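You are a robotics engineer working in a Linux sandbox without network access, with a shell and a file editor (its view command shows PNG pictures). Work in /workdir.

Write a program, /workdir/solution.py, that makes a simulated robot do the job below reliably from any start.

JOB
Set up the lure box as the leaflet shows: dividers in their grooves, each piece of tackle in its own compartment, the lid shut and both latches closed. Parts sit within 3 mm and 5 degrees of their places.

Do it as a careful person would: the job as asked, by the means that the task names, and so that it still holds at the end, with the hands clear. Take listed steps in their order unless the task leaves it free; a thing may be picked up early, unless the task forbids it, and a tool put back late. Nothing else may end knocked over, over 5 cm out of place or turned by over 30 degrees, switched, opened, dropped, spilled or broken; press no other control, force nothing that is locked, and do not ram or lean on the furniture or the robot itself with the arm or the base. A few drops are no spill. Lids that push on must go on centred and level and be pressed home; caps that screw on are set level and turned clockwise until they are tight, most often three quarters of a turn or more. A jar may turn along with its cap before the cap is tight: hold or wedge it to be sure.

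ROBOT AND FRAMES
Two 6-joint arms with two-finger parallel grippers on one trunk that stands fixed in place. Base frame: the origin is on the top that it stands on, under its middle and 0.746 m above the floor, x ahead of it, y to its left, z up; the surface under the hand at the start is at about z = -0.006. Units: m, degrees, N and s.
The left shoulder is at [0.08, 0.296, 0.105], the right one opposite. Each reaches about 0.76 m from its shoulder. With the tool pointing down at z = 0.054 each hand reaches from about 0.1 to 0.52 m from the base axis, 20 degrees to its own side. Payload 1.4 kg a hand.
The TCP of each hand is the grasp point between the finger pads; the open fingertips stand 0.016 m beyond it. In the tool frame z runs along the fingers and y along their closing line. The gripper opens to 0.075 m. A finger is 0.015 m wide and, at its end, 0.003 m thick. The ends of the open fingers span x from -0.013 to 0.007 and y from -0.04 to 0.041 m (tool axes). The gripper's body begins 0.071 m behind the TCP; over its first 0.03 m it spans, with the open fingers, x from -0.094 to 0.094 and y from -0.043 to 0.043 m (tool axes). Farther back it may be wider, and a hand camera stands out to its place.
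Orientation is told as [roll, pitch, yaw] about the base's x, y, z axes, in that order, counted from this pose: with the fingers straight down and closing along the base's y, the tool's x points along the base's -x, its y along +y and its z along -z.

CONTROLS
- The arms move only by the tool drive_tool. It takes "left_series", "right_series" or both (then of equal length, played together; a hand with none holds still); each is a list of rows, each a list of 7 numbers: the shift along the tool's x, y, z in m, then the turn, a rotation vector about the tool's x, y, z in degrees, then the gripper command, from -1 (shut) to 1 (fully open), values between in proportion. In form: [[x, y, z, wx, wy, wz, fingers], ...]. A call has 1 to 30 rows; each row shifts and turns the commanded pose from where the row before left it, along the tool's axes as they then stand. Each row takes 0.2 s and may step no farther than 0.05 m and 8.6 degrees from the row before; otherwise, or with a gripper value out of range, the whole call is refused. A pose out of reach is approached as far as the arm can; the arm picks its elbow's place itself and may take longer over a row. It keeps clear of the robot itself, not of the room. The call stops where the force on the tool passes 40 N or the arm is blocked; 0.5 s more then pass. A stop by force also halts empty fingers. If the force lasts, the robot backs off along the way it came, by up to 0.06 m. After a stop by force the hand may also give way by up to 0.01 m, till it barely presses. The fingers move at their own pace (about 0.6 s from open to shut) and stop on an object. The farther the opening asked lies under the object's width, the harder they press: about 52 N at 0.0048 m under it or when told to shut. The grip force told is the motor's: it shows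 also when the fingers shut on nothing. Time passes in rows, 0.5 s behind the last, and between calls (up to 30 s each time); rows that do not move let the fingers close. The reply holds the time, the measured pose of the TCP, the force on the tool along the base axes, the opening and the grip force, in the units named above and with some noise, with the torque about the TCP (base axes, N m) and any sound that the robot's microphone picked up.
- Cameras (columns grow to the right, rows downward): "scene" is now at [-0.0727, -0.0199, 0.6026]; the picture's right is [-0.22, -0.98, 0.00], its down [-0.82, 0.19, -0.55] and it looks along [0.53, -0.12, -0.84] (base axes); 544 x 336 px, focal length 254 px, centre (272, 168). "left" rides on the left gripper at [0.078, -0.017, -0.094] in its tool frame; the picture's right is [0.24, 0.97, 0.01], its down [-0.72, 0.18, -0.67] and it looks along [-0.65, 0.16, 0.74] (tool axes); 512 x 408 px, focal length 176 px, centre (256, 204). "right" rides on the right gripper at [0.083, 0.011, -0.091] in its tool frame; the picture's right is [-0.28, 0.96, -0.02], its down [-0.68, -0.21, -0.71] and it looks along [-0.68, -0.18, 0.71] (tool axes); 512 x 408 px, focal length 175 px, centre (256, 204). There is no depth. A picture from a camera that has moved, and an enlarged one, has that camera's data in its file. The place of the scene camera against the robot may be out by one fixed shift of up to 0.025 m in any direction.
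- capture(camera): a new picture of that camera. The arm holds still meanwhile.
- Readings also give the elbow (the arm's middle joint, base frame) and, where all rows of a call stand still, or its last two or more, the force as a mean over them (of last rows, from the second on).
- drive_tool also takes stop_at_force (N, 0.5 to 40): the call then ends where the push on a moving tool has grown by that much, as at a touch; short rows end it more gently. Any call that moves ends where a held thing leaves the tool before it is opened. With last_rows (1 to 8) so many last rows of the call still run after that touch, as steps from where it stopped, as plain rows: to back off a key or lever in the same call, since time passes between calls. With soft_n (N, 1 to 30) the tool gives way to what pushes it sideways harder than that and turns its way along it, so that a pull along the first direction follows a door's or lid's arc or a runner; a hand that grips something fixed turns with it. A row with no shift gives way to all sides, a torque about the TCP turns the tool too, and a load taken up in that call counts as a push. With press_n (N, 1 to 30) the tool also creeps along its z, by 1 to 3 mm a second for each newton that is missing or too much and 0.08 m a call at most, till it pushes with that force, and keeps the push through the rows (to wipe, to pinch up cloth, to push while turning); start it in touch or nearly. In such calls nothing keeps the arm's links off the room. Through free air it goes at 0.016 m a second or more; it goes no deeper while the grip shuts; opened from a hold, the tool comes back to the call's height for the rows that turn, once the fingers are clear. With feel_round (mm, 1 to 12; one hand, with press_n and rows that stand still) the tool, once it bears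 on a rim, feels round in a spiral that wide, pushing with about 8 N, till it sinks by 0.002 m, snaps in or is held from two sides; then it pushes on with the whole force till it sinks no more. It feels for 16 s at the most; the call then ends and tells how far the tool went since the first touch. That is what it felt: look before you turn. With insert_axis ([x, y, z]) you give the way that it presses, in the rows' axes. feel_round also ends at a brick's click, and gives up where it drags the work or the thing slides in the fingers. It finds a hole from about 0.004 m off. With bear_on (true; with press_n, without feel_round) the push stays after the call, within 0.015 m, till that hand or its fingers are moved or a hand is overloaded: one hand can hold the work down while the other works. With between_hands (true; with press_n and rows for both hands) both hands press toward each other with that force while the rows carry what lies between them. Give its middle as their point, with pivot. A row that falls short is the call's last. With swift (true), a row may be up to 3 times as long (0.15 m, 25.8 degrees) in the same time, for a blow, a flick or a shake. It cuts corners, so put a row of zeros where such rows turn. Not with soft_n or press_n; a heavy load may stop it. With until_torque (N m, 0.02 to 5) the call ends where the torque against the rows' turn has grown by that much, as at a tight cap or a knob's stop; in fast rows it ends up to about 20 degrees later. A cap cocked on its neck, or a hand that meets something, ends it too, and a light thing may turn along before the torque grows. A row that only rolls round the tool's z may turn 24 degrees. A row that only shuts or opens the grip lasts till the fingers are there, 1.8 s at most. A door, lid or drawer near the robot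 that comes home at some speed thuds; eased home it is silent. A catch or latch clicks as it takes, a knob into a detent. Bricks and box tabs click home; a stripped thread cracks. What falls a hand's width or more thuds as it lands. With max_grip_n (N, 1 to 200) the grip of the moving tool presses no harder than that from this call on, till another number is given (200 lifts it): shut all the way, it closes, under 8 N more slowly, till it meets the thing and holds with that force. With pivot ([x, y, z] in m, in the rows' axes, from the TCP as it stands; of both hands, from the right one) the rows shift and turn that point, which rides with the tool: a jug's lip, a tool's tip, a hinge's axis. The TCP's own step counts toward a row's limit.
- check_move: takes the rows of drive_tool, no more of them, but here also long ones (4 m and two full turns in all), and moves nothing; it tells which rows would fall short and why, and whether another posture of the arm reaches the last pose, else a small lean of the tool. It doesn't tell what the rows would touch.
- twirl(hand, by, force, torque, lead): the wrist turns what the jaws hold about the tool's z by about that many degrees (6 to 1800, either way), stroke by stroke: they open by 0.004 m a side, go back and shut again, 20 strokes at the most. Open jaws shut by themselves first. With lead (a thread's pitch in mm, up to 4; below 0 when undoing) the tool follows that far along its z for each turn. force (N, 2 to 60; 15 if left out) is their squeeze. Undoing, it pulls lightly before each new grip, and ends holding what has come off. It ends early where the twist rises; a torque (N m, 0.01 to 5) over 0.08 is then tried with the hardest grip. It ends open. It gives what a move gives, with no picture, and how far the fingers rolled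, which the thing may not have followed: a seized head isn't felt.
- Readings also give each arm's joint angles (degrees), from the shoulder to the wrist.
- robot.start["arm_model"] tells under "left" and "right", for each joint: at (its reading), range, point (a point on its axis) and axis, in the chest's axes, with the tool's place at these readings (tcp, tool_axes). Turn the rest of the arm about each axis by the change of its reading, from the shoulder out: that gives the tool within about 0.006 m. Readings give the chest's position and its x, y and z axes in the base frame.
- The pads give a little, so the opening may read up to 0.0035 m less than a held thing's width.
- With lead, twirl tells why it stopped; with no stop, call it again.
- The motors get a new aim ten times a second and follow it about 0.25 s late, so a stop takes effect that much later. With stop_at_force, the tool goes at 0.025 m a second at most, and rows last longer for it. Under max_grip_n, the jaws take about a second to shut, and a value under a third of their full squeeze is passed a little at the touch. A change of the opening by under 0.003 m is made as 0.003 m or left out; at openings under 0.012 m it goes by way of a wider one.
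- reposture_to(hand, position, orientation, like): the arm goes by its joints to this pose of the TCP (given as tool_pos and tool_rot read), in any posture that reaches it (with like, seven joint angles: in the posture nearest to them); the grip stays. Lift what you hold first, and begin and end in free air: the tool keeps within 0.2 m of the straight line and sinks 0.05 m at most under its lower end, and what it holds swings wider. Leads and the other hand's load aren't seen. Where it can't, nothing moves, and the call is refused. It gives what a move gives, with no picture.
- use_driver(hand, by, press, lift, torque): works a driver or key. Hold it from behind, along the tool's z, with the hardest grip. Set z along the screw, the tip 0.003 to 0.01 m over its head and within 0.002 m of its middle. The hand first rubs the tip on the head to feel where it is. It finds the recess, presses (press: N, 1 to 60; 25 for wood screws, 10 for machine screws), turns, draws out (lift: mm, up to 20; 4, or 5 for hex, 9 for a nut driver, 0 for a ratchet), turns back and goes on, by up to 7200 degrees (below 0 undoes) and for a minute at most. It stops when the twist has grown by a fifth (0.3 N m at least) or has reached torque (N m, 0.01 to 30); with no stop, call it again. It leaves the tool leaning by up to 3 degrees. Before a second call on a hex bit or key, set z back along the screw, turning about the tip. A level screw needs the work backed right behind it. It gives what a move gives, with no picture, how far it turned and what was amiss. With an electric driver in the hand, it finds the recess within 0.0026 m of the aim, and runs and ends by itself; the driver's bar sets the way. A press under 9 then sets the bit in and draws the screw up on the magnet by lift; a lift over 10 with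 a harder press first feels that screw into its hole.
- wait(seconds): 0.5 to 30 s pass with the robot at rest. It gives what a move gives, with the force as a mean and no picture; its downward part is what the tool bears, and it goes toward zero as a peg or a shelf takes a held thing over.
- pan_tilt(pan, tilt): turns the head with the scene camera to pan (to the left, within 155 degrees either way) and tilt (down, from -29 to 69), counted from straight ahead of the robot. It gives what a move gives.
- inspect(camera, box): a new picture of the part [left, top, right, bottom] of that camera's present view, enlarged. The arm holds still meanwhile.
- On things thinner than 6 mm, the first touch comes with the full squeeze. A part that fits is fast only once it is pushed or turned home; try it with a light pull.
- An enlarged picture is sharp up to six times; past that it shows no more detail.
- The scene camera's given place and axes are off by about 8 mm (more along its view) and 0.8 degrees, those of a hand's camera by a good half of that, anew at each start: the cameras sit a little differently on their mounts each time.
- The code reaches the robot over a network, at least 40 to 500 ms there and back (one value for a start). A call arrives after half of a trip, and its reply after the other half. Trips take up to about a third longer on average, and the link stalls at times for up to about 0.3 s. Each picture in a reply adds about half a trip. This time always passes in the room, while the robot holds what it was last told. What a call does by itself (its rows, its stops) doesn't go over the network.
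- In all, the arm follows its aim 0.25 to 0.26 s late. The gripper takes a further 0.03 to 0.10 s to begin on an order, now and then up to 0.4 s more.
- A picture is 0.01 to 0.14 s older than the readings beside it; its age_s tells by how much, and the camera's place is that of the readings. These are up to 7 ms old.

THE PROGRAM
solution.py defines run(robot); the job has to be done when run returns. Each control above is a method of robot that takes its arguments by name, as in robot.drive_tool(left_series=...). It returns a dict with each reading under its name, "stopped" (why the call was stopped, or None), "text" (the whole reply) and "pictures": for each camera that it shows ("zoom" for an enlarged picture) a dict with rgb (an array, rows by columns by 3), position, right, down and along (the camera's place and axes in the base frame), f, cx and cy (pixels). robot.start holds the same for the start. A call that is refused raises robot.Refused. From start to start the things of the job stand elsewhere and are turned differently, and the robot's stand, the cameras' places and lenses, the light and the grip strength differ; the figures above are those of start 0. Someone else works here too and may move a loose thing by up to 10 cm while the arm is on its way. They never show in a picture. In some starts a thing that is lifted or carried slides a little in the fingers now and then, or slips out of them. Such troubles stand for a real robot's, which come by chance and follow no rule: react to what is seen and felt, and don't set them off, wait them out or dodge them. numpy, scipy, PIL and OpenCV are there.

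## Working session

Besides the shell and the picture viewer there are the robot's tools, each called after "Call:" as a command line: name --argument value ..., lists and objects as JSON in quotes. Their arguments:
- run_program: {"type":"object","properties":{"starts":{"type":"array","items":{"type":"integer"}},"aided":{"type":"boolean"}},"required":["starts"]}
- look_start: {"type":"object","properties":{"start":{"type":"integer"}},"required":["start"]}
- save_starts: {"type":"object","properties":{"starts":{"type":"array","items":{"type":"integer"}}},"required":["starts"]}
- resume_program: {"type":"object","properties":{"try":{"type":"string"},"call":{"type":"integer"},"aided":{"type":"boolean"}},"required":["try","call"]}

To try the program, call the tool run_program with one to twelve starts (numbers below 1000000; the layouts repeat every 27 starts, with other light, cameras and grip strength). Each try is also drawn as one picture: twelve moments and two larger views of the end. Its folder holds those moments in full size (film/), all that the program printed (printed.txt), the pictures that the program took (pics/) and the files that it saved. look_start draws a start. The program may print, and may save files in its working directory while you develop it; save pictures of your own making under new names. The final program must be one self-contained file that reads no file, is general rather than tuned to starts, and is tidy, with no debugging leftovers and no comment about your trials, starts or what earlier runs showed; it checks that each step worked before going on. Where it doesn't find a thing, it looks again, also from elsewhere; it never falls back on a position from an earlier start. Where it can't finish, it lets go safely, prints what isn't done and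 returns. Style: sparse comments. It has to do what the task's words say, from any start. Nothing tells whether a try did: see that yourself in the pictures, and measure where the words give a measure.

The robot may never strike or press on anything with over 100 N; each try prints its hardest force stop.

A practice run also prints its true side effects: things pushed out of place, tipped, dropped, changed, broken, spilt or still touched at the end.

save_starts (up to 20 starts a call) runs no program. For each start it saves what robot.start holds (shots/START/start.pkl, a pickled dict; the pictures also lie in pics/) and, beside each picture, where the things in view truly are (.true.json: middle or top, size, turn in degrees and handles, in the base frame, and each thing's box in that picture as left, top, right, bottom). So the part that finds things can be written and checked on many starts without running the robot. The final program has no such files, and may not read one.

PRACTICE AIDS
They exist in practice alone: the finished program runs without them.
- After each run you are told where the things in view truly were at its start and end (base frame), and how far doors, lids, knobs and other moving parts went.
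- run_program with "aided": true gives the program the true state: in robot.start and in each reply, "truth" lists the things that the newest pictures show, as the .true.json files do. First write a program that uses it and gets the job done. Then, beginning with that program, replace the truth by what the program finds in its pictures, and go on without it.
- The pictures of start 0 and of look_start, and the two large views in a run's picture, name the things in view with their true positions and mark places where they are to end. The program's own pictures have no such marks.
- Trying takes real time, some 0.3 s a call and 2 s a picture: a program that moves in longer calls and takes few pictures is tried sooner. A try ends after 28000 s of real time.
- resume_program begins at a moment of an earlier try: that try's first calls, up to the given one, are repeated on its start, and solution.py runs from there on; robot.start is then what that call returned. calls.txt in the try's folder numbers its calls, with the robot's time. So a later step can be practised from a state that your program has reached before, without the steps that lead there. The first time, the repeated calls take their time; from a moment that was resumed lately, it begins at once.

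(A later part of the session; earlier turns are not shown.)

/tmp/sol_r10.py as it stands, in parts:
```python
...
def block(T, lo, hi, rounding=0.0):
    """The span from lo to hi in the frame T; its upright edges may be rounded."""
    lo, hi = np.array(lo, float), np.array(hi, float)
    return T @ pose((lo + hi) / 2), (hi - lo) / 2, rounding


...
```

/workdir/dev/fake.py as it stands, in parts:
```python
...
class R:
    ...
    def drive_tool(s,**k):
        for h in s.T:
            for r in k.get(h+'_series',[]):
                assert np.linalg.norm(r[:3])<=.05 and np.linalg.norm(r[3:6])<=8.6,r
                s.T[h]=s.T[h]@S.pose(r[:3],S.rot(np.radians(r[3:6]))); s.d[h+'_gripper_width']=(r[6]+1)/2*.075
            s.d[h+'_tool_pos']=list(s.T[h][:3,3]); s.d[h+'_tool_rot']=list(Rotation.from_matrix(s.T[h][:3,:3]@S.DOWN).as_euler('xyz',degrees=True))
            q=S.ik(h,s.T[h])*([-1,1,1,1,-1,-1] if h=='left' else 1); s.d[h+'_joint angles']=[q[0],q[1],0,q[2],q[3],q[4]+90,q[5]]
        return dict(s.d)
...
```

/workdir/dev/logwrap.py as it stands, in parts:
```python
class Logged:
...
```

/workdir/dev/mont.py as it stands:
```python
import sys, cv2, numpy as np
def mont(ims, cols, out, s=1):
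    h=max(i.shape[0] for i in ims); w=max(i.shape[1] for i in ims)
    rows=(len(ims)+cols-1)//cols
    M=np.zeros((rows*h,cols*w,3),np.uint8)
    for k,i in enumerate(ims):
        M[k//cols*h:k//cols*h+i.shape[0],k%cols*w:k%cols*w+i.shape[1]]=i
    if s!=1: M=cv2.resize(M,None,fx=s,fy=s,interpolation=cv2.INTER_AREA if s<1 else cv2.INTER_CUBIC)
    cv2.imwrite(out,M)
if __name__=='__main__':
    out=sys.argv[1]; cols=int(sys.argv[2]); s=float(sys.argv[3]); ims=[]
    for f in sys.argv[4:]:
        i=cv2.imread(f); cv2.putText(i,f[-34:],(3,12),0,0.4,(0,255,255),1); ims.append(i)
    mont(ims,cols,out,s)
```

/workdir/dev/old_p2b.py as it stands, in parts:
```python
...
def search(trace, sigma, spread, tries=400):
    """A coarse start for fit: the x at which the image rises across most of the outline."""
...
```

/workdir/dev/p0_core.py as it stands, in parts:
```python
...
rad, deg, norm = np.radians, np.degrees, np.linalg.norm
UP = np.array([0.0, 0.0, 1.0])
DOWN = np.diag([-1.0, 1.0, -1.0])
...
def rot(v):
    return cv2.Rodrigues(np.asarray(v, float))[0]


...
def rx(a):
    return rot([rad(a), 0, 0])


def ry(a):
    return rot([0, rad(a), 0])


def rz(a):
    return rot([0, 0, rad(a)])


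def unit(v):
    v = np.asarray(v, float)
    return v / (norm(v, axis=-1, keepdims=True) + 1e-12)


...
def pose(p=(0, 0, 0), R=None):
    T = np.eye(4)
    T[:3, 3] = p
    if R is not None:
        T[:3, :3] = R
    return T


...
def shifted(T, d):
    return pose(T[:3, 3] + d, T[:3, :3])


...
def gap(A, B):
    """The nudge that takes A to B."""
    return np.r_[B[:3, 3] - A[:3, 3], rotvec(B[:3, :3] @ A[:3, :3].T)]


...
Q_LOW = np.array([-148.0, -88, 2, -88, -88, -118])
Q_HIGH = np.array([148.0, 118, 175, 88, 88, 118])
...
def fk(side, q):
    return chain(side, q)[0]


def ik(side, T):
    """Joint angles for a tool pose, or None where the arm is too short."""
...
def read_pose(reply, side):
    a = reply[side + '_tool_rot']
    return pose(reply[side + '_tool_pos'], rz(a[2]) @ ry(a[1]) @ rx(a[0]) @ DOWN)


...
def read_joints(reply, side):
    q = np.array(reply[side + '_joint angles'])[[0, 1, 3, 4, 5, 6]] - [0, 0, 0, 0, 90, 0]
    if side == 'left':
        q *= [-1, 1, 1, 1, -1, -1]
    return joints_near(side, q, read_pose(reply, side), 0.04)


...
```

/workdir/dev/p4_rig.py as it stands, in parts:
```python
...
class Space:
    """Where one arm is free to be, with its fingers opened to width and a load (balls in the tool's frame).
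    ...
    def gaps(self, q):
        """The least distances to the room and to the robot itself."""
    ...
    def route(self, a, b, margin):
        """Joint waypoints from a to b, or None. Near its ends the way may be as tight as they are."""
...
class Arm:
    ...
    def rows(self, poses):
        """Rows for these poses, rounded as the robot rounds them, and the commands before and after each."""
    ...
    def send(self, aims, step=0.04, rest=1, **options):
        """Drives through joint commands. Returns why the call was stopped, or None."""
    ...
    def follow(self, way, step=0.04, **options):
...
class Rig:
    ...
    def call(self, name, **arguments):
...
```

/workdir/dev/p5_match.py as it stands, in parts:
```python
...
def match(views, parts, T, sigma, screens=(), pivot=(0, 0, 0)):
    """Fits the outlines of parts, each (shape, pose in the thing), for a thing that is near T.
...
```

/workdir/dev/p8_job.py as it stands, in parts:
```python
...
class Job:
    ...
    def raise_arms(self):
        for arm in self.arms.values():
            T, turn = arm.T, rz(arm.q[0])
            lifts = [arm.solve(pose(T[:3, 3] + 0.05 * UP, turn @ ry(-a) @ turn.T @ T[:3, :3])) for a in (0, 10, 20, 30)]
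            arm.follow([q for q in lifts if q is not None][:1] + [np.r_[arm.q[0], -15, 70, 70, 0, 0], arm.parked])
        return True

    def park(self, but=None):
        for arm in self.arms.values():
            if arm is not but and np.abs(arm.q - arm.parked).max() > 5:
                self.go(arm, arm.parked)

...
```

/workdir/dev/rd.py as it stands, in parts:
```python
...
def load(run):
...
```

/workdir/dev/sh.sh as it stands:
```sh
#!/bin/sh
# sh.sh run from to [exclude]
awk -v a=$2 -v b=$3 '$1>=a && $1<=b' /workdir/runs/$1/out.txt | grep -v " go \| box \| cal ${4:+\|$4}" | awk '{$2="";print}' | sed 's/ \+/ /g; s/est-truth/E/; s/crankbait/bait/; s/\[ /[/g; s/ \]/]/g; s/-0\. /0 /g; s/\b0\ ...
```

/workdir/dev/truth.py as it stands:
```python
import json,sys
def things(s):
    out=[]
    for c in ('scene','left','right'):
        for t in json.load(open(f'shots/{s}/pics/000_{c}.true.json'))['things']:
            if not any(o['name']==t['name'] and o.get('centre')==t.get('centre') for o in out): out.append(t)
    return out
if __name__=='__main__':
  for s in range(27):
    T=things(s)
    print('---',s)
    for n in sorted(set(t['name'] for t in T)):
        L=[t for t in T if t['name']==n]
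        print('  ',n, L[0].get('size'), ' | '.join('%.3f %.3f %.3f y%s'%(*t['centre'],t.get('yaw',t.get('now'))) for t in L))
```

View /tmp/a.png

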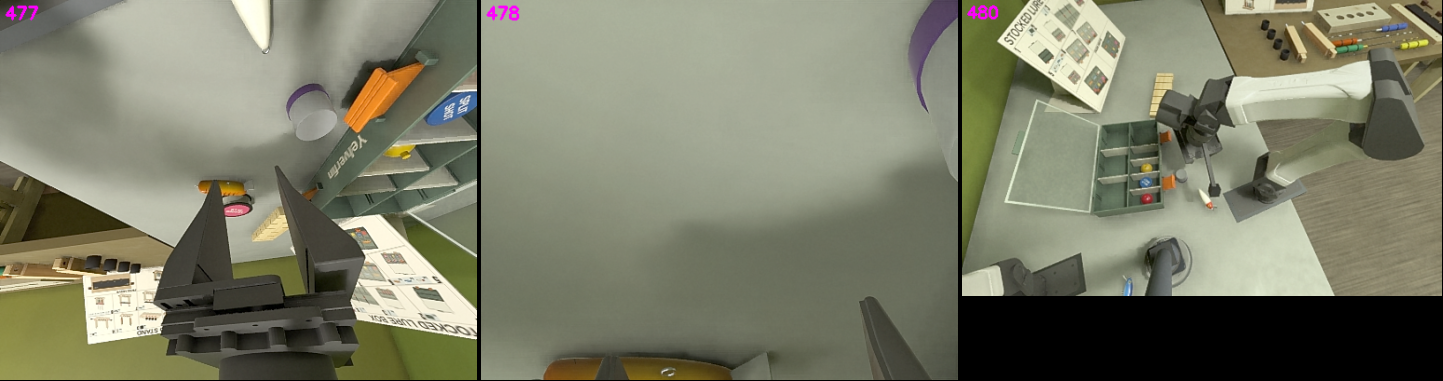

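```bash
cd /workdir; sh dev/sh.sh 035_start229 40 200 | head -50; tail -3 runs/035_start229/printed.txt | cut -c1-300
```

```text
57 found orange bait [0.305 -0.393 -0.003] -169.923 0.938 0.375
57 found white bait [0.221 -0.252 -0.003] 118.573 0.926 0.409
57 rack [-0.151 -0.359 -0.003] -77.750 0.095 -1
60 found yellow bobber [0.162 -0.737 -0.003] 0.000 0.624 0.832
60 rack [0.375 -0.557 -0.003] -109.376 0.150 1
67 found leader spool [0.221 -0.821 -0.003] 0.000 0.941 0.623
67 found split shot tub [0.082 -0.486 -0.003] 0.000 0.837 0.154
67 found blue bait [0.096 -0.495 -0.003] -137.928 0.882 0.341
67 rack [-0.175 -0.44 -0.003] -95.992 0.234 0
67 rack [-0.175 -0.44 -0.003] -96.465 0.261 0
73 found swivel tub [0.164 -0.364 -0.003] 0.000 0.931 0.631
85 found red bobber [0.407 -0.742 -0.003] 0.000 0.981 0.360
105 found split shot tub [0.324 -0.808 -0.003] 0.000 0.870 0.639
107 == fit divider 1
107 plan divider 11.620 14.000 14.158
110 rack [-0.16 -0.439 -0.003] -96.149 0.258 0
110 take divider 11.620 right (-8, 0, 270) 11.937 moved [-2.4 15. 0 0 0 0.3] E [-213.4 -250.5 -0.5] yaw 16.9 tilt 3
110 TROUBLE the divider is not where it was
110 plan divider 11.937 14.000 14.506
112 rack [-0.16 -0.445 -0.003] -96.178 0.203 0
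112 take divider 11.937 right (-8, 0, 270) 12.020 moved [6. 1.4 0 0 0 -0.] E [-207.4 -249.3 -0.5] yaw 16.8 tilt 3
117 gripped 0.002 0.000 [1.3, -0.1, -3.6]
119 TROUBLE the fingers did not get hold of the divider
119 plan divider 11.066 14.000 13.527
121 rack [-0.158 -0.447 -0.003] -96.196 0.220 0
121 take divider 11.066 right (-15, 0, 270) 11.160 moved [1.4 2. 0 0 0 -0.] E [-239.9 -246.2 -0.5] yaw 16.8 tilt 3
124 gripped 0.001 0.000 [1.9, 3.5, 0.0]
126 TROUBLE the fingers did not get hold of the divider
126 plan divider 11.097 14.000 13.607
128 rack [-0.161 -0.449 -0.003] -96.267 0.242 0
128 take divider 11.097 right (0, 0, 270) 12.587 moved [2.6 -2.9 0 0 0 -0.1] E [-203.3 -250.4 -0.5] yaw 16.7 tilt 3
133 gripped 0.001 0.000 [-0.2, 0.8, -2.8]
135 TROUBLE the fingers did not get hold of the divider
135 plan divider 10.453 14.000 12.832
137 rack [-0.156 -0.454 -0.003] -96.173 0.236 0
137 take divider 10.453 right (-22, 0, 270) 10.453 moved [4.6 5.8 0 0 0 0.1] E [-198.6 -244.8 -0.5] yaw 16.8 tilt 3
142 gripped 0.001 0.000 [-0.2, -0.5, -2.5]
144 TROUBLE the fingers did not get hold of the divider
144 plan divider 10.504 14.000 12.909
146 rack [-0.157 -0.459 -0.003] -96.221 0.204 0
146 take divider 10.504 right (-15, 0, 270) 10.620 moved [5.3 -1.3 0 0 0 -0.] E [-261.3 -243.9 -0.5] yaw 16.8 tilt 3
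151 gripped 0.001 0.000 [0.0, -1.2, -2.2]
153 TROUBLE the fingers did not get hold of the divider
153 plan divider 10.229 14.000 12.628
155 rack [-0.161 -0.46 -0.003] -96.372 0.217 0
155 take divider 10.229 right (-8, 0, 270) 10.772 moved [0.9 -17.3 0 0 0 -0.2] E [-227. -262.4 -0.5] yaw 16.6 tilt 3
155 TROUBLE the divider is not where it was
155 plan divider 9.704 14.000 11.984
157 rack [-0.153 -0.462 -0.003] -96.138 0.250 0
157 take divider 9.704 right (-30, 0, 270) 9.704 moved [1. 8.6 0 0 0 0.2] E [-259.2 -239.1 -0.5] yaw 16.9 tilt 3
Could not fit divider 1: the fingers did not get hold of the divider.
Not done: fit divider 1; fit divider 2; fit divider 3; fit divider 4; fit divider 5; fit divider 6; check the dividers; stow the red bobber; stow the split shot tub; stow the yellow bobber; stow the swivel tub; stow the leader spool; stow the orange crankbait; stow the blue crankbait; stow the white
END 253 54 384
```

```bash
cd /workdir; sh dev/sh.sh 035_start232 425 520 | head -40; echo; sh dev/sh.sh 035_start232 225 300 | head -30
```

```text
427 gripped 0.005 29.500 [-2.9, -5.5, -0.2]
435 set [2.046 0.084 4.364]
439 seat red bobber 0.564 [0.9 -0.5 0 0 0 0.] E [-1.2 2.2 0.]
439 == stow the split shot tub
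439 plan split shot tub 14.000 13.550 16.260
441 found leader spool [0.522 -0.498 0.002] 0.000 0.788 0.660
442 sight 0.648
442 take split shot tub 13.550 right (-15, 0, 0) 13.550 moved [0.5 -8.6 -0.1 0 0 0.] E [0 -3.4 -0.9]
443 gripped inf 45.700 [0.5, -1.6, 7.3]
445 TROUBLE the fingers did not get hold of the split shot tub
445 plan split shot tub 14.000 13.550 16.260
447 found swivel tub [0.438 -0.28 0.002] 0.000 0.651 0.586
448 sight 0.635
448 take split shot tub 13.550 right (-15, 0, 30) 13.550 moved [1.1 1.9 0 0 0 0.] E [-1.3 -1.6 -0.9]
449 gripped inf 45.700 [-0.3, -1.5, 3.1]
451 TROUBLE the fingers did not get hold of the split shot tub
451 plan split shot tub 14.000 13.550 16.260
454 sight 0.642
454 take split shot tub 13.550 right (-15, 0, 60) 13.550 moved [-1.5 -0.7 -0.1 0 0 0.] E [-1.2 -3.3 -1.]
455 gripped inf 45.700 [-0.4, -0.9, 3.0]
457 TROUBLE the fingers did not get hold of the split shot tub
457 plan split shot tub 14.000 13.550 16.260
461 sight 0.612
461 take split shot tub 13.550 right (-15, 0, 225) 13.550 moved [-1.8 -2.7 0 0 0 0.] E [0.5 -6.1 -1.]
462 gripped inf 45.700 [-0.5, -0.5, 1.8]
464 TROUBLE the fingers did not get hold of the split shot tub
464 plan split shot tub 14.000 13.550 16.260
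467 sight 0.603
467 take split shot tub 13.550 right (-15, 0, 255) 13.550 moved [1.9 1.2 0.2 0 0 0.] E [0.2 -3.8 -0.8]
468 gripped inf 45.700 [-0.5, -0.6, 2.8]
470 TROUBLE the fingers did not get hold of the split shot tub
470 plan split shot tub 14.000 13.550 16.260
472 found leader spool [0.523 -0.497 0.002] 0.000 0.960 0.569
473 sight 0.596
473 take split shot tub 13.550 right (-15, 0, 285) 13.550 moved [0.5 -0.1 0.1 0 0 0.] E [0.5 -3.4 -0.6]
474 gripped inf 45.400 [1.6, -1.6, 8.8]
476 TROUBLE the fingers did not get hold of the split shot tub
476 plan split shot tub 14.000 13.550 16.260
478 found leader spool [0.525 -0.497 0.002] 0.000 0.991 0.624
479 sight 0.632

225 hover [0.18 -0.781 43.166]
226 down 0.031 [-0.207 -0.623 0.238] [-0.2, 0.9, 2.5]
227 down 0.014 [-0.636 -0.58 0.363] [0.4, -0.4, 2.9]
228 down 0.003 [-0.627 -0.281 1.297] [-0.2, -0.4, 3.3]
229 home [-0.295 -0.348 0.366] [1.9, 1.5, 6.7]
230 set [-0.304 -0.375 0.346]
234 seat divider 0.706 [-0.1 0.2 2.3 -0.3 -0.2 0.] E [0.2 0.7 1.8] yaw 0.6
234 == check the dividers
237 seat divider 0.564 [-0.2 0.3 1.7 -0.4 0.1 -0.] E [-0.1 0.2 1.2] yaw 0.5
238 seat divider 0.559 [0.3 0.3 1.9 -0.2 -0.8 -0.] E [0.3 0.8 1.4] yaw 0.5
239 seat divider 0.631 [0.2 0.4 1.3 0 -0.2 -0.] E [0.4 -0.4 0.8] yaw 0.5
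240 seat divider 0.567 [0.5 0.2 0.9 -0.1 -0.2 0.] E [0.3 0.4 0.4] yaw 0.5
241 seat divider 0.540 [0.1 0.1 1.3 0.2 0.1 0.1] E [0.2 0.9 0.8] yaw 0.7
242 seat divider 0.562 [0.8 -0.2 0.9 -0.1 -0.8 -0.1] E [0.5 0.4 0.4] yaw 0.5
242 == stow the red bobber
242 plan red bobber 12.920 10.914 7.323
243 BARRED right hand would fall short: row 21 (row 21: the arm would meet the robot's body; short by 0.012 m and 3.0 degrees; no clear posture reaches the last
243 TROUBLE there is no free way for the right arm
243 plan red bobber 12.920 10.914 6.914
247 sight 0.662
247 take red bobber 5.293 right (-15, 0, 30) 4.805 moved [0.9 1.4 0 0 0 0.] E [0.7 0 -0.]
248 BARRED right hand would fall short: row 1, 2, 3, 4, 5 (row 1: the arm would meet the robot's body; short by 0.005 m and 1.0 degrees; no clear posture reache
248 gripped it would meet the robot inf 45.400 [0.5, 0.4, 1.4]
250 BARRED right hand would fall short: row 1, 2 (row 1: the arm would meet the robot's body; short by 0.005 m and 1.0 degrees; another posture of the arm reach
250 TROUBLE the fingers did not get hold of the red bobber
250 plan red bobber 12.920 10.914 5.751
251 BARRED right hand would fall short: row 6, 7, 8, 9, 10, 11, 12, 13, 14, 15, 16, 17, 18, 19, 20, 21 (row 6: the arm would meet the robot's body; short by 0.0
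252 BARRED right hand would fall short: row 7, 8, 9, 10, 11, 12, 13, 14, 15, 16, 17, 18, 19, 20, 21, 22, 23, 24 (row 7: the arm would meet the robot's body; sho
253 BARRED right hand would fall short: row 8, 9, 10, 11, 12, 13, 14, 15, 16, 17, 18, 19, 20, 21, 22, 23, 24 (row 8: the arm would meet the robot's body; short 
254 BARRED right hand would fall short: row 8, 9, 10, 11, 12, 13, 14, 15, 16, 17, 18, 19, 20, 21, 22, 23, 24 (row 8: the arm would meet the robot's body; short 
```

```bash
cd /workdir; awk '$1>=243 && $1<=440' runs/035_start232/out.txt | grep -v " box \| cal " | awk '{$2="";print}' | sed 's/hand would fall short.*(row/(row/; s/est-truth/E/' | cut -c1-130 | head -90
```

```text
243  BARRED right (row 21: the arm would meet the robot's body; short by 0.012 m and 3.0 degrees; no clear posture reaches the las
243  go right [ 97. -15. 131. 50. -6. -22.] 8 it would meet the robot
243  TROUBLE there is no free way for the right arm
243  plan red bobber 12.920 10.914 6.914
245  go right [ 98. -12. 128. 58. 13. 68.] 9 None
247  sight 0.662
247  take red bobber 5.293 right (-15, 0, 30) 4.805 moved [0.9 1.4 0. 0. 0. 0. ] E [ 0.7 0. -0. ] yaw 0.0 tilt 0
248  BARRED right (row 1: the arm would meet the robot's body; short by 0.005 m and 1.0 degrees; no clear posture reaches the last
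248  gripped it would meet the robot inf 45.400 [0.5, 0.4, 1.4]
250  BARRED right (row 1: the arm would meet the robot's body; short by 0.005 m and 1.0 degrees; another posture of the arm reache
250  TROUBLE the fingers did not get hold of the red bobber
250  plan red bobber 12.920 10.914 5.751
251  BARRED right (row 6: the arm would meet the robot's body; short by 0.002 m and 5.0 degrees; another posture of the arm re
251  go right [ 96. -9. 126. 66. -15. -99.] 2 it would meet the robot
252  BARRED right (row 7: the arm would meet the robot's body; short by 0.001 m and 3.0 degrees; another posture of t
252  go right [ 96. -9. 126. 66. -15. -99.] 13 it would meet the robot
253  BARRED right (row 8: the arm would meet the robot's body; short by 0.003 m and 7.0 degrees; no clear posture reache
253  go right [ 96. -9. 126. 66. -15. -99.] 13 it would meet the robot
254  BARRED right (row 8: the arm would meet the robot's body; short by 0.005 m and 3.0 degrees; no clear posture reache
254  go right [ 96. -9. 126. 66. -15. -99.] 13 it would meet the robot
255  BARRED right (row 19: the arm would meet the robot's body; short by 0.002 m and 3.0 degrees; another posture of the arm reach
255  go right [ 96. -9. 126. 66. -15. -99.] 14 it would meet the robot
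257  go right [ 96. -9. 126. 66. -15. -99.] 14 None
259  sight 0.628
259  take red bobber 4.236 right (-15, 0, 195) 4.026 moved [-3.3 -1. -0.1 0. 0. 0. ] E [ 0. -3.3 -0.2] yaw 0.0 tilt 0
260  BARRED right (row 1: the arm would meet the robot's body; short by 0.008 m and 1.0 degrees; no clear posture reaches the last
260  gripped it would meet the robot inf 45.400 [1.3, -0.2, 3.0]
262  BARRED right (row 1: the arm would meet the robot's body; short by 0.006 m and 1.0 degrees; no clear posture reaches the last
262  TROUBLE the fingers did not get hold of the red bobber
262  plan red bobber 12.920 9.534 3.878
266  go right [-125. 0. 65. 75. 0. 0.] 2 None
272  stopover 10.307 [0.36 0.12 0.001]
276  go right [ 84. -29. 144. 41. -28. -45.] 22 None
277  found blue crankbait [0.274 0.183 0.001] 55.553 0.845 0.225
278  sight 0.709
278  take red bobber 12.920 right (-36, 0, 135) 12.920 moved [2.4 2.9 0. 0. 0. 0. ] E [-1.4 0.1 -0.1] yaw 0.0 tilt 0
288  gripped None 0.002 29.200 [-2.9, -1.5, 0.6]
292  go right [60. 33. 81. 34. 16. 25.] 28 None
295  plan red bobber 13.700 10.914 11.535
297  go right [56. 59. 29. 78. 6. 25.] 2 None
298  found blue crankbait [0.273 0.155 0.001] 32.242 0.890 0.371
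299  sight 0.022
299  found red bobber [0.369 0.105 0.001] 0.000 0.980 0.541
299  take red bobber 9.494 right (-15, 0, 30) None moved [ 8.7 -14.6 -0.3 0. 0. 0. ] E [ 4.8 -4.2 -0.3] yaw 0.0 tilt 0
299  TROUBLE the red bobber is not where it was
299  plan red bobber 13.700 10.914 -inf
302  go right [-125. 0. 65. 75. 0. 0.] 25 None
308  stopover 13.376 [0.14 0.02 0.001]
309  go left [-52. 12. 87. 64. 16. 3.] 2 None
312  go left [-63. 47. 33. 75. 25. -69.] 2 None
315  go left [-76. 1. 124. 33. -42. 110.] 2 None
318  go left [-72. -17. 106. 61. -26. -70.] 2 None
321  go left [-24. 0. 121. 39. 37. -24.] 2 None
325  go left [-76. 20. 82. 68. -32. 102.] 17 None
328  go left [-75. 14. 72. 60. -25. -94.] 2 None
331  go left [-67. -7. 98. 51. -7. 93.] 2 None
335  go left [-20. 20. 99. 61. 10. -96.] 22 None
337  sight 0.698
337  take red bobber 13.700 left (10, 0, 75) 13.700 moved [-0.4 3.5 0.1 0. 0. 0. ] E [-3.1 -5.3 -1.1] yaw 0.0 tilt 0
343  gripped None 0.001 29.900 [6.1, -1.1, 0.8]
346  go left [-61. 15. 106. 65. 10. -60.] 27 None
351  plan red bobber 14.000 10.914 13.361
352  go left [ -1. -15. 70. 70. 0. 0.] 2 None
356  go right [ 79. 9. 108. 48. 4. 18.] 23 None
357  found orange crankbait [0.18 0.091 0.002] -6.558 0.866 0.320
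357  found blue crankbait [0.297 0.164 0.002] 27.283 0.911 0.101
357  found white crankbait [0.069 0.152 0.002] 2.432 0.662 0.255
358  sight 0.693
358  take red bobber 13.550 right (-15, 0, 60) 13.550 moved [9.2 3.6 0.1 0. 0. 0. ] E [ 6. 3.5 -0.8] yaw 0.0 tilt 0
368  gripped None 0.003 29.500 [-1.0, -4.5, -0.7]
371  go right [ 57. 5. 108. 59. -14. -58.] 10 None
376  held 0.527 [ 0.9 -0.4 1.4 0. 0. 0. ] E [-2.3 1.7 -0.6] yaw 0.0 tilt 1
382  hover [ 2.744 -0.179 46.01 ]
383  down 0.031 None [ 4.973 -3.56 1.91 ] [-0.6, -0.7, 1.9]
384  down 0.014 None [ 4.373 -2.246 4.677] [0.0, -0.4, 3.0]
386  down 0.003 None [ 4.739 -2.805 2.034] [0.4, 1.2, 2.7]
393  set [1.645 1.318 4.225]
397  seat red bobber 0.563 [ 2.7 0.1 -0. 0. 0. 0. ] E [-0.9 2.7 0. ] yaw 0.0 tilt 0
397  plan red bobber 11.400 10.914 10.010
398  go right [ 55. 5. 109. 59. -13. -57.] 2 None
400  seat red bobber 0.580 [ 2.6 0.2 -0. 0. 0. 0. ] E [-1. 2.8 -0. ] yaw 0.0 tilt 0
400  take red bobber 8.108 right (-15, 0, 180) 8.295 moved [-0.3 0.2 -0. 0. 0. 0.1] E [-1. 2.8 -0. ] yaw 0.0 tilt 0
406  gripped None 0.004 29.500 [-2.3, -6.0, 0.5]
414  set [ 2.992 -1.623 2.267]
418  seat red bobber 0.603 [ 2.7 -2.6 0. 0. 0. 0. ] E [-1. 2.1 0. ] yaw 0.0 tilt 0
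418  plan red bobber 11.462 10.914 9.948
419  go right [ 55. 4. 109. 59. -14. -57.] 2 None
421  seat red bobber 0.594 [ 2.6 -2.5 0. 0. 0. 0. ] E [-1. 2.1 -0. ] yaw 0.0 tilt 0
421  take red bobber 8.052 right (-15, 0, 180) 8.332 moved [-0.3 -0. -0. 0. 0. 0.1] E [-1. 2.1 -0. ] yaw 0.0 tilt 0
427  gripped None 0.005 29.500 [-2.9, -5.5, -0.2]
```

```bash
cd /workdir/dev; cat rd.py | head -30; cat logwrap.py | head -50
```

```text
import pickle, glob, cv2, numpy as np, os
np.set_printoptions(precision=4,suppress=True,linewidth=170)
class P(dict):
    def __missing__(s,k):
        if k=='rgb': s['rgb']=cv2.imread(s['file'])[:,:,::-1].copy(); return s['rgb']
        raise KeyError(k)
def load(run):
    out=[]; d0=f'/workdir/runs/{run}'
    files=sorted((f for f in glob.glob(d0+'/pics/*.png') if not os.path.basename(f).startswith('000_')),key=lambda f:int(os.path.basename(f).split('_')[0])); i=0
    last=None
    with open(d0+'/log.pkl','rb') as f:
        while True:
            try: n,nm,kw,d=pickle.load(f)
            except Exception: break
            if 'left_tool_pos' in d: last=d
            for c in list(d.get('pictures',{})):
                p=P(d['pictures'][c]); p['camera']=kw.get('camera',c); p['n']=n; p['reading']=last; p['kind']=c
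                if nm=='start': p['file']=f'{d0}/pics/000_{c}.png'
                else: p['file']=files[i] if i<len(files) else None; i+=1
                d['pictures'][c]=p
            out.append((n,nm,kw,d))
    return out
def pics(L): return [p for n,nm,kw,d in L for p in d.get('pictures',{}).values()]


class Logged:
    def __init__(self, robot):
        import pickle
        self._r, self.start, self.Refused, self.n = robot, robot.start, robot.Refused, 0
        self._f = open('log.pkl', 'wb'); self._p = pickle; self.seen_truth = {}; self.t = 0
        self._put('start', {}, robot.start)
        out = open('out.txt', 'w')
        LOG[:] = [lambda text: (out.write('%d %.0f %s\n' % (self.n, self.t, text)), out.flush())]

    def _put(self, name, kw, r):
        d = dict(r); self.last_text = r.get('text', '')
        self.t = d.get('time_s', self.t)
        if d.get('truth') and d.get('pictures'):
            self.seen_truth['now'] = (d['truth'] if name == 'capture' and self.moved else d['truth'] + self.seen_truth.get('now', []))
            self.moved = False
            for t in d['truth']:
                if t['name'] == 'lure box': self.seen_truth['box'] = t
        if name == 'drive_tool': self.moved = True
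        if d.get('heard'): log('HEARD', d['heard'])
        if d.get('stopped'): log('STOPPED', d['stopped'])
        d['pictures'] = {k: {a: b for a, b in v.items() if a != 'rgb'} for k, v in r.get('pictures', {}).items()}
        self._p.dump((self.n, name, kw, d), self._f); self._f.flush()

    def note(self, name, **kw):
        self._p.dump((self.n, 'note:' + name, kw, {}), self._f); self._f.flush()

    def __getattr__(self, name):
        def call(**kw):
            self.n += 1
            r = getattr(self._r, name)(**kw)
            self._put(name, kw, r)
            return r
        return call
```

```bash
cd /workdir/dev; cat > k2.py <<'E'
import sys,re
from rd import *
from lib import *
L=load(sys.argv[1]); a,b=int(sys.argv[2]),int(sys.argv[3])
cmd=read_pose(L[0][3],'right')
for n,nm,kw,d in L:
    if nm=='drive_tool' and 'right_series' in kw:
        for r in kw['right_series']: cmd=cmd@pose(r[:3],rot(rad(np.array(r[3:6]))))
        if a<=n<=b:
            g=gap(cmd,read_pose(d,'right')); q=ik('right',cmd)
            print(n,len(kw['right_series']),(g[:3]*1000).round(1),deg(g[3:]).round(1),None if q is None else (read_joints(d,'right')-q).round(1), [l[:200] for l in d['text'].split('\n') if not re.match(r'(left|right|time|chest|head|truth)',l)][:2])
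E
python3 k2.py 035_start232 226 296
```

```text
226 8 [-0.1  1.7  9. ] [ 0.4 -1.  -0.1] [ 0.3 -1.2 -0.5  0.6  0.2  0.4] []
227 5 [ 1.3 -0.3  9. ] [ 0.9 -0.7  0.2] [-0.3 -1.2 -0.5  0.6 -0.5 -0.4] []
228 5 [1.5 0.8 9.8] [ 1.  -0.6 -0.7] [-0.3 -1.1 -0.9  1.  -0.5  0.5] []
229 5 [-0.1  4.3 14.9] [ 0.6 -0.6  1.1] [ 0.5 -1.3 -1.8  2.2 -0.3 -0.5] []
230 4 [1.1 1.6 9.4] [-0.2 -1.1  0.7] [ 0.5 -1.  -0.8  0.9  0.6 -0.4] []
231 1 [1.6 1.9 8.5] [-0.  -1.2  0.7] [ 0.5 -1.  -0.7  0.6  0.5 -0.4] []
232 10 [ -2.9  -0.4 -11.1] [-0.9  1.1 -0.1] [ 0.3  0.9  1.3 -0.8  0.3  0.4] []
235 12 [ 3.9 -3.1  0.5] [-1.1  0.  -0.2] [-0.6  0.8 -1.3  1.2  0.5 -0.8] []
245 16 [0.3 6.8 5. ] [1.6 0.8 0. ] [-0.8 -0.5 -0.7 -0.8 -0.7 -0.8] []
249 1 [0.3 6.8 5. ] [1.6 0.8 0. ] [-0.8 -0.5 -0.7 -0.8 -0.7 -0.8] []
257 29 [4.4 5.  6.9] [ 1.9 -1.  -3.2] [-0.2 -1.2 -0.6 -0.7  1.3  3.1] []
261 1 [4.4 5.  6.9] [ 1.9 -1.  -3.2] [-0.2 -1.2 -0.6 -0.7  1.3  3.1] []
264 30 [-17.9  -6.1   3.4] [-0.8 -0.8 -0.9] [-4.  -0.6  0.2 -0.5 -2.1 -2.4] []
266 13 [-17.5   5.6  -0.4] [-0.5  0.  -1.1] [-3.5  0.8 -0.5 -0.8 -1.9 -1.6] []
274 30 [ -3.1 -16.4   4.2] [-0.8  0.7 -4. ] [-2.1 -1.6 -0.3  2.5  1.4  1.4] []
276 15 [ 7.  -1.6  1.8] [-0.9 -0.9 -3.4] [-0.4 -0.7 -0.4  0.7  2.3  2.4] []
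280 8 [ 5.4 -1.3  5.9] [ 0.1 -1.3 -2.4] [ 0.1 -2.  -0.5  1.5  2.3  1.7] []
282 2 [ 3.4 -9.3 -3.5] [-1.8 -1.  -2.4] [ 0.3 -1.4  0.9  1.3  2.3  2. ] []
284 2 [ 3.5 -2.5 -0.7] [-0.1 -1.  -2.8] [ 0.4 -1.6  1.  -0.7  2.3  2.7] []
286 2 [ 2.9 -3.1 -1.4] [-0.2 -1.  -2.7] [ 0.6 -1.6  1.1 -0.6  2.3  2.7] []
287 1 [ 3.6 -3.1 -1.6] [-0.1 -1.1 -2.5] [ 0.4 -1.6  1.2 -0.7  2.2  2.3] []
288 2 [ 3.6 -3.1 -1.6] [-0.1 -1.1 -2.5] [ 0.4 -1.6  1.2 -0.7  2.2  2.3] []
290 7 [ 1.6 -4.  -5.4] [-0.9 -0.6 -2.4] [ 0.6 -0.8  1.3 -0.9  2.   2.6] []
291 30 [ -0.7 -18.3  -0.3] [-1.5 -0.  -0.1] [-0.8 -2.6  2.9  0.9  0.1 -1. ] []
292 7 [  2.8 -18.6   5.6] [-0.9  0.1 -1. ] [-1.3 -2.7  2.7  0.8  0.2 -0.5] []
293 15 [ 15.5 -15.6  17.4] [ 0.2 -1.6 -2.7] [-1.9 -2.6  0.7  0.9  1.5 -0. ] []
294 1 [ 14.8 -14.8  16.4] [ 0.4 -1.5 -2.5] [-1.8 -2.6  1.   0.5  1.4 -0.1] []
295 10 [  5.1 -12.3 -13.5] [-1.7  0.3 -1. ] [-1.   0.1  2.4 -1.   0.6 -0.3] []
296 6 [  6.9 -12.6 -11.3] [-1.3  0.5 -1.4] [-1.4 -0.1  2.1 -0.7  0.2 -0.1] []
```

```bash
cd /workdir/dev; cat > k3.py <<'E'
import sys,re
from rd import *
L=load(sys.argv[1])
for n,nm,kw,d in L:
    if str(n) in sys.argv[2:]:
        print(n,nm,{k:(np.round(v,4).tolist() if 'series' not in k else len(v)) for k,v in kw.items() if not isinstance(v,str)},[k for k in d if not re.match('left|right|chest|head',k)]); print(re.sub(r'left_[^\n]*\n','',d['text'])[:900])
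E
python3 k3.py 035_start232 255 256 257; python3 - <<'E'
from rd import *
L=load('035_start232')
for n,nm,kw,d in L:
    if n==257: print(np.array(kw['right_series']).round(4))
E
sed -n 249,258p ../runs/035_start232/calls.txt
```

```text
255 check_move {'right_series': 29} ['stopped', 'text', 'truth', 'pictures']
right hand would fall short: row 19, 20, 21, 22, 23, 24, 25, 26 (row 19: the arm would meet the robot's body; short by 0.002 m and 3.0 degrees; another posture of the arm reaches the last pose)
256 check_move {'right_series': 29} ['stopped', 'text', 'every row is in reach', 'truth', 'pictures']
every row is in reach
257 drive_tool {'right_series': 29} ['stopped', 'text', 'time_s', 'truth', 'pictures']
time_s: 461.1
right_tool_pos: [0.0391, -0.066, 0.0661]
right_tool_rot: [-3.6, -12.2, -163.3]
right_wrist_force: [1.3, -0.2, 3.0]
right_mean force: [0.92, 0.18, 2.12]
right_torque: [0.04, -0.07, -0.06]
right_gripper_width: 0.0454
right_grip_force: 0.0
right_joint angles: [96.6, -9.8, 0.0, 125.8, 62.6, 77.4, -99.6]
right_elbow: [0.063, -0.3251, 0.365]
right joints allow a turn about the tool's z of: [0.0, -10.0]
chest position: [0.0001, 0.0, 0.105]
chest axes: [[1.0, 0.0, 0.0], [0.0, 1.0, 0.0], [0.0, 0.0, 1.0]]
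head pan, tilt: [-14.1, 57.9]
[[-0.005  -0.002  -0.007  -1.63    0.37   -6.      0.2   ]
 [-0.0053 -0.0027 -0.007  -1.68    0.11   -6.04    0.2   ]
 [-0.0002 -0.0055 -0.0024 -0.37    0.37   -6.45    0.2   ]
 [-0.0001 -0.0055 -0.0023 -0.41    0.33   -6.45    0.2   ]
 [-0.     -0.0054 -0.0023 -0.45    0.27   -6.46    0.2   ]
 [ 0.     -0.0055 -0.0022 -0.48    0.21   -6.45    0.2   ]
 [ 0.0002 -0.0053 -0.0023 -0.5     0.15   -6.45    0.2   ]
 [ 0.0001 -0.0053 -0.0022 -0.52    0.09   -6.46    0.2   ]
 [ 0.0003 -0.0052 -0.0021 -0.52    0.02   -6.45    0.2   ]
 [ 0.0002 -0.0051 -0.0022 -0.53   -0.05   -6.46    0.2   ]
 [ 0.0004 -0.005  -0.0021 -0.51   -0.11   -6.46    0.2   ]
 [ 0.0003 -0.0049 -0.002  -0.49   -0.17   -6.45    0.2   ]
 [ 0.0028  0.0045  0.0066 -2.31    1.36   -7.08    0.2   ]
 [ 0.0019  0.0047  0.0069 -2.42    1.15   -7.02    0.2   ]
 [-0.002   0.0002  0.0022 -1.68   -0.29   -6.29    0.2   ]
 [-0.0024  0.0001  0.0024 -1.65   -0.46   -6.27    0.2   ]
 [-0.0029 -0.0002  0.0025 -1.59   -0.63   -6.25    0.2   ]
 [-0.0033 -0.0006  0.0026 -1.52   -0.78   -6.23    0.2   ]
 [-0.0037 -0.0008  0.0028 -1.44   -0.95   -6.22    0.2   ]
 [-0.004  -0.0013  0.0028 -1.33   -1.1    -6.19    0.2   ]
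 [-0.0044 -0.0017  0.003  -1.22   -1.22   -6.18    0.2   ]
 [-0.0045 -0.0021  0.0031 -1.08   -1.35   -6.16    0.2   ]
 [-0.0048 -0.0026  0.0031 -0.94   -1.44   -6.13    0.2   ]
 [-0.0049 -0.003   0.0032 -0.78   -1.54   -6.12    0.2   ]
 [-0.005  -0.0035  0.0032 -0.61   -1.61   -6.1     0.2   ]
 [-0.005  -0.0041  0.0033 -0.44   -1.66   -6.08    0.2   ]
 [-0.      0.      0.      0.     -0.      0.      0.2   ]
 [-0.      0.      0.      0.     -0.      0.      0.2   ]
 [-0.      0.      0.      0.     -0.      0.      0.2   ]]
249 448.4 s drive_tool
250 448.8 s check_move
251 451.1 s check_move
252 451.8 s check_move
253 452.4 s check_move
254 453.0 s check_move
255 453.6 s check_move
256 454.4 s check_move
257 461.1 s drive_tool
258 461.4 s capture
```

```bash
cd /workdir/dev; cat lib.py | head -20; cat > k4.py <<'E'
"""guard data: (side, q, width, barred)"""
import sys,re,glob,pickle
from rd import *
from lib import *
out=[]
for run in sorted(glob.glob('/workdir/runs/0[23]*')):
    run=run.split('/')[-1]
    if run<'026': continue
    try: L=load(run)
    except Exception: continue
    cmd={s:read_pose(L[0][3],s) for s in ('left','right')}; last=L[0][3]
    for n,nm,kw,d in L:
        if nm not in('drive_tool','check_move'): continue
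        s='left' if 'left_series' in kw else 'right'
        if cmd[s] is None: continue
        C=[cmd[s]]
        for r in kw[s+'_series']: C.append(C[-1]@pose(r[:3],rot(rad(np.array(r[3:6])))))
        w=(kw[s+'_series'][0][6]+1)/2*.075
        if nm=='check_move':
            m=re.search(r'fall short: rows? (\d+)',d['text'])
            k=int(m.group(1)) if m else len(C)
            o=read_joints(last,'left' if s=='right' else 'right')
            for j in range(1,min(k+1,len(C))):
                q=ik(s,C[j])
                if q is not None and (j<k or 'meet' in d['text']): out.append((s,q,w,j==k,run,n,d['text'].split('would meet')[-1][:18] if j==k else '',o))
        else:
            cmd[s]=C[-1]; last=d
            q=ik(s,C[-1])
            if d['stopped'] or 'short by' in d['text'] or q is None or (len(C)>12 and np.abs(read_joints(d,s)-q)[[0,5]].max()>1.6 and abs(d[s+'_wrist_force'][2])<6):
                print(run,n,s,'lost',bool(d['stopped']),'short by' in d['text'],None if q is None else (read_joints(d,s)-q).round(1)); cmd[s]=None
pickle.dump(out,open('/tmp/guard.pkl','wb')); print(len(out),sum(o[3] for o in out))
E
python3 k4.py | tail -50
```

```text
from scipy.optimize import least_squares
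import glob,sys
sys.path.insert(0,'/workdir/dev')
from rd import *
from mont import mont
import truth
exec(compile(''.join(open(f).read() for f in sorted(glob.glob('/workdir/dev/p[0-9]*_*.py'))+['/workdir/dev/dbg.py']),'parts','exec'))

def rect(v,o,a,b,ra,rb,s=5000,gamma=0.6):
    A,Bb=np.meshgrid(np.arange(ra[0],ra[1],1/s),np.arange(rb[1],rb[0],-1/s))
    im=(255*(sample(v.rgb,v.project(np.array(o)+A[...,None]*np.array(a)+Bb[...,None]*np.array(b)))[:,:,::-1]/255)**gamma).astype('u1').copy()
    st=0.01 if s<9000 else 0.005
    for i in range(int(np.ceil(ra[0]/st)),int(ra[1]/st)+1):
        x=int(round((i*st-ra[0])*s)); cv2.putText(im,'%d'%round(i*st*1e3),(x-8,10),0,0.35,(0,0,255))
        for j in range(int(np.ceil(rb[0]/st)),int(rb[1]/st)+1):
            y=int(round((rb[1]-j*st)*s)); cv2.circle(im,(x,y),1,(0,255,255),-1); cv2.putText(im,'%d'%round(j*st*1e3),(0,y+3),0,0.35,(0,0,255))
    return im

def plot(series,w=400,h=220,title=''):
    im=np.full((h,w,3),255,np.uint8); X=np.concatenate([s[0] for s in series]); Y=np.concatenate([s[1] for s in series])
028_start108 57 right lost False False [-0.5  1.4 -0.8 -0.7  0.2  2.1]
028_start119 353 right lost False False [ 0.6  0.3 -0.5 -0.5 -0.8  1.7]
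029_start108 35 right lost False False [-0.5  1.4 -0.8 -1.1 -1.6  1.9]
029_start110 485 right lost False False [ 0.3 -1.3 -0.5  0.6 -1.5  1.9]
029_start114 35 right lost False False [-0.7  1.  -0.8 -0.8 -1.3  1.7]
029_start115 32 right lost False False [ 0.7  0.9 -1.2  1.   1.3 -1.8]
029_start116 166 right lost False False [ 0.2 -1.   0.8 -0.7  0.7 -2.2]
029_start116 357 left lost False False [ 0.3 -1.  -1.  -1.  -1.4  1.8]
029_start118 38 right lost False False [-0.6  1.   0.  -1.1 -1.3  1.7]
030_start111 41 right lost False False [ 0.3 -0.7 -0.7  0.8  2.  -2.3]
030_start114 35 right lost False False [-0.6  0.7 -0.9 -0.9 -1.4  1.7]
030_start121 128 right lost False False [-0.6  0.7 -1.1 -0.4 -1.2  1.7]
031_start111 41 right lost False False [ 0.3 -0.9 -0.6  0.9  2.1 -2.3]
031_start114 35 right lost False False [-0.7  0.8 -0.7 -0.8 -1.4  1.7]
031_start121 71 right lost False False [-0.6  0.9 -1.  -0.5 -1.3  1.9]
033_start219 26 right lost False False [-0.5  0.9 -0.9 -0.3 -1.3  1.7]
033_start221 29 right lost False False [ 0.3 -0.9  0.4 -0.2  1.4 -2.7]
033_start238 27 right lost False False [-0.5  1.  -0.9  0.8 -1.8  1.8]
033_start241 41 right lost False False [ 1.   0.4 -0.7 -0.2 -0.4  1.6]
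033_start241 81 left lost False False [ 0.7  0.8 -0.9 -1.3  1.3 -2. ]
034_start216 32 right lost False False [ 0.2  0.7 -0.7 -0.8 -1.4  1.7]
034_start216 575 left lost False False [ 0.4 -1.2  1.5 -1.2  0.9  2.3]
034_start218 29 right lost False False [ 0.7 -0.8 -0.4  1.2  1.7 -1.7]
034_start219 26 right lost False False [-0.4  1.  -1.  -0.1 -1.2  1.8]
034_start219 675 left lost False False [-0.5 -1.  -0.8 -1.  -2.1  2.1]
034_start222 657 right lost False False [ 0.4 -1.1  1.7 -1.6 -1.5 -1.7]
034_start224 169 right lost False False [ 0.4 -1.1  0.9  0.1  0.6 -2.1]
034_start224 538 left lost False False [ 0.4 -1.4  1.5 -1.2  0.9 -2.1]
034_start225 41 right lost False False [-0.4  0.8 -0.9 -0.8 -1.6  2.2]
035_start226 602 right lost False False [ 0.2  1.2 -0.2 -0.7 -1.2 -2.3]
035_start227 686 left lost False False [ 0.3 -0.7  1.3 -1.1  0.6  2.9]
035_start227 789 right lost False False [ 0.5 -1.1 -0.7 -0.9 -0.8 -2.1]
035_start228 111 right lost False False [-0.2  1.4 -0.6 -0.9  0.7  1.7]
035_start228 448 left lost False False [ 0.3  1.2 -1.1 -1.1  0.8 -2.1]
035_start229 37 right lost False False [ 0.2  0.7  1.  -1.   1.1 -2.3]
035_start230 142 right lost False False [-0.4 -1.1 -0.4 -0.9  0.5  1.9]
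035_start232 35 right lost False False [ 0.5 -0.9 -0.4 -0.8  1.2 -1.7]
035_start232 324 left lost False False [ 0.2 -1.2  1.4 -1.4  1.7 -1.8]
035_start233 27 right lost False False [ 0.5  0.8 -1.   0.4 -1.   2.4]
035_start234 224 right lost False False [-0.6  1.3 -1.2 -0.8  1.1  2.1]
2138 3
```

```bash
cd /workdir/dev; cat mk.sh; cat r10.py; grep -n "def read_pose" -A22 p0_core.py; ls r*.py
```

```text
#!/bin/sh
cd /workdir; cat dev/p[0-9]_*.py dev/dbg.py dev/logwrap.py dev/$1.py > solution.py; python3 -m pyflakes solution.py 2>/dev/null; python3 -c "import solution"


JOB, plain_run = [], run


def run(robot):
    import time; t0=time.time()
    robot = Logged(robot) if type(robot).__name__!='Replay' else robot
    try:
        plain_run(robot); job=JOB[0]
        job.rig.close_up(job.face(job.scene.B[:3,3]),job.box_outline())
    except Exception as e:
        if type(e).__name__=='End': raise
        import traceback; log(traceback.format_exc()); print(traceback.format_exc()[-400:])
    print('END',round(time.time()-t0),round(time.process_time()),__import__('resource').getrusage(0).ru_maxrss//1000)
144:def read_pose(reply, side):
145-    a = reply[side + '_tool_rot']
146-    return pose(reply[side + '_tool_pos'], rz(a[2]) @ ry(a[1]) @ rx(a[0]) @ DOWN)
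147-
148-
149-def jacobian(side, q):
150-    """The tool's nudge for a degree of each joint."""
151-    T, points, axes = chain(side, q)
152-    return rad(np.vstack([np.cross(axes, T[:3, 3] - points).T, axes.T]))
153-
154-
155-def joints_near(side, q, T, doubt):
156-    """Joint angles within about doubt of q that fit the tool's reading T."""
157-    weight = 1 / np.array([0.0001] * 3 + [0.001] * 3)
158-    J = jacobian(side, q) * weight[:, None]
159-    return q + np.linalg.solve(J.T @ J + np.eye(6) / doubt ** 2, J.T @ (weight * gap(fk(side, q), T)))
160-
161-
162-def read_joints(reply, side):
163-    q = np.array(reply[side + '_joint angles'])[[0, 1, 3, 4, 5, 6]] - [0, 0, 0, 0, 90, 0]
164-    if side == 'left':
165-        q *= [-1, 1, 1, 1, -1, -1]
166-    return joints_near(side, q, read_pose(reply, side), 0.04)
r10.py
r11.py
r12.py
r2.py
r3.py
r4.py
r5.py
r6.py
r7.py
r8.py
r9.py
rd.py
rp.py
```

```bash
cd /workdir/dev; cat > r13.py <<'E'


JOB = []


def run(robot):
    import pickle, time
    from scipy.spatial.transform import Rotation
    robot = Logged(robot)
    job = Job(robot); job.raise_arms()
    arm = job.arms['right']
    def res(tag): print(tag, (arm.read - arm.aim).round(2), (gap(arm.command, read_pose(job.rig.reply, 'right'))[:3] * 1000).round(1), job.rig.reply['time_s'])
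    A, B = np.array([0., 10, 90, 60, 10, 20]), np.array([10., 15, 80, 50, 0, 0])
    for k in range(3):
        arm.follow([A], rest=3); res('A'); arm.follow([B], rest=3); res('B')
        if k == 1: robot.drive_tool(right_series=[[0.005, 0.004, 0, 2, 0, 3, 1]])
        if k < 2:
            a = Rotation.from_matrix(arm.command[:3, :3] @ DOWN.T).as_euler('xyz', degrees=True)
            r = job.rig.call('reposture_to', hand='right', position=arm.command[:3, 3].tolist(), orientation=a.tolist(), like=job.rig.reply['right_joint angles'])
            print([l for l in r['text'].split('\n') if not re.match('left|right_|chest|head', l)])
            res('rep'); arm.send([], rest=3); res('still')
    job.park()
    rng, out, t0 = np.random.default_rng(0), [], time.time()
    while time.time() - t0 < 700:
        arm = job.arms[('right', 'left')[len(out) % 2]]
        w = rng.choice([0.0, 0.03, 0.045, 0.075]); arm.opening = w
        space = Space(arm, [block(pose(9 * UP), [0, 0, 0], [1, 1, 1])], -0.006, w, dip=0.0); space.stand = pose()
        while True:
            T = pose(rng.uniform([-0.15, -0.55, 0.005], [0.3, 0.55, 0.12]), rz(rng.uniform(0, 360)) @ rx(rng.normal() * 10) @ DOWN @ ry(rng.uniform(-45, 30)))
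            q = ik(arm.side, T)
            if q is None or (q < Q_LOW + 2).any() or (q > Q_HIGH - 2).any() or q[2] < 25: continue
            room, own = space.gaps(q)
            if room < 0 or not -0.015 < own < -0.005: continue
            for _ in range(20):
                a = ik(arm.side, shifted(T, 0.06 * unit(rng.normal(size=3) * [1, 1, .5] + [0, 0, .3])))
                if a is not None and (a > Q_LOW + 2).all() and (a < Q_HIGH - 2).all() and a[2] > 25 and space.gaps(a)[1] > 0.03: break
            else: continue
            way = space.route(arm.aim, a, 0.03)
            if way: break
        P = np.array(way); s = np.r_[0, np.cumsum(np.abs(np.diff(P, axis=0)).max(1))]
        qs = [np.array([np.interp(t, s, c) for c in P.T]) for t in np.linspace(0, s[-1], 15)[1:]] + list(np.linspace(a, q, 17)[1:])
        try: text = robot.check_move(**arm.rows([fk(arm.side, x) for x in qs])[0])['text']
        except robot.Refused as e: text = 'REFUSED ' + str(e)
        out.append((arm.side, w, qs, text))
    pickle.dump(out, open('guard.pkl', 'wb')); print(len(out))
E
sh mk.sh r13
```

```text
(no output)
```

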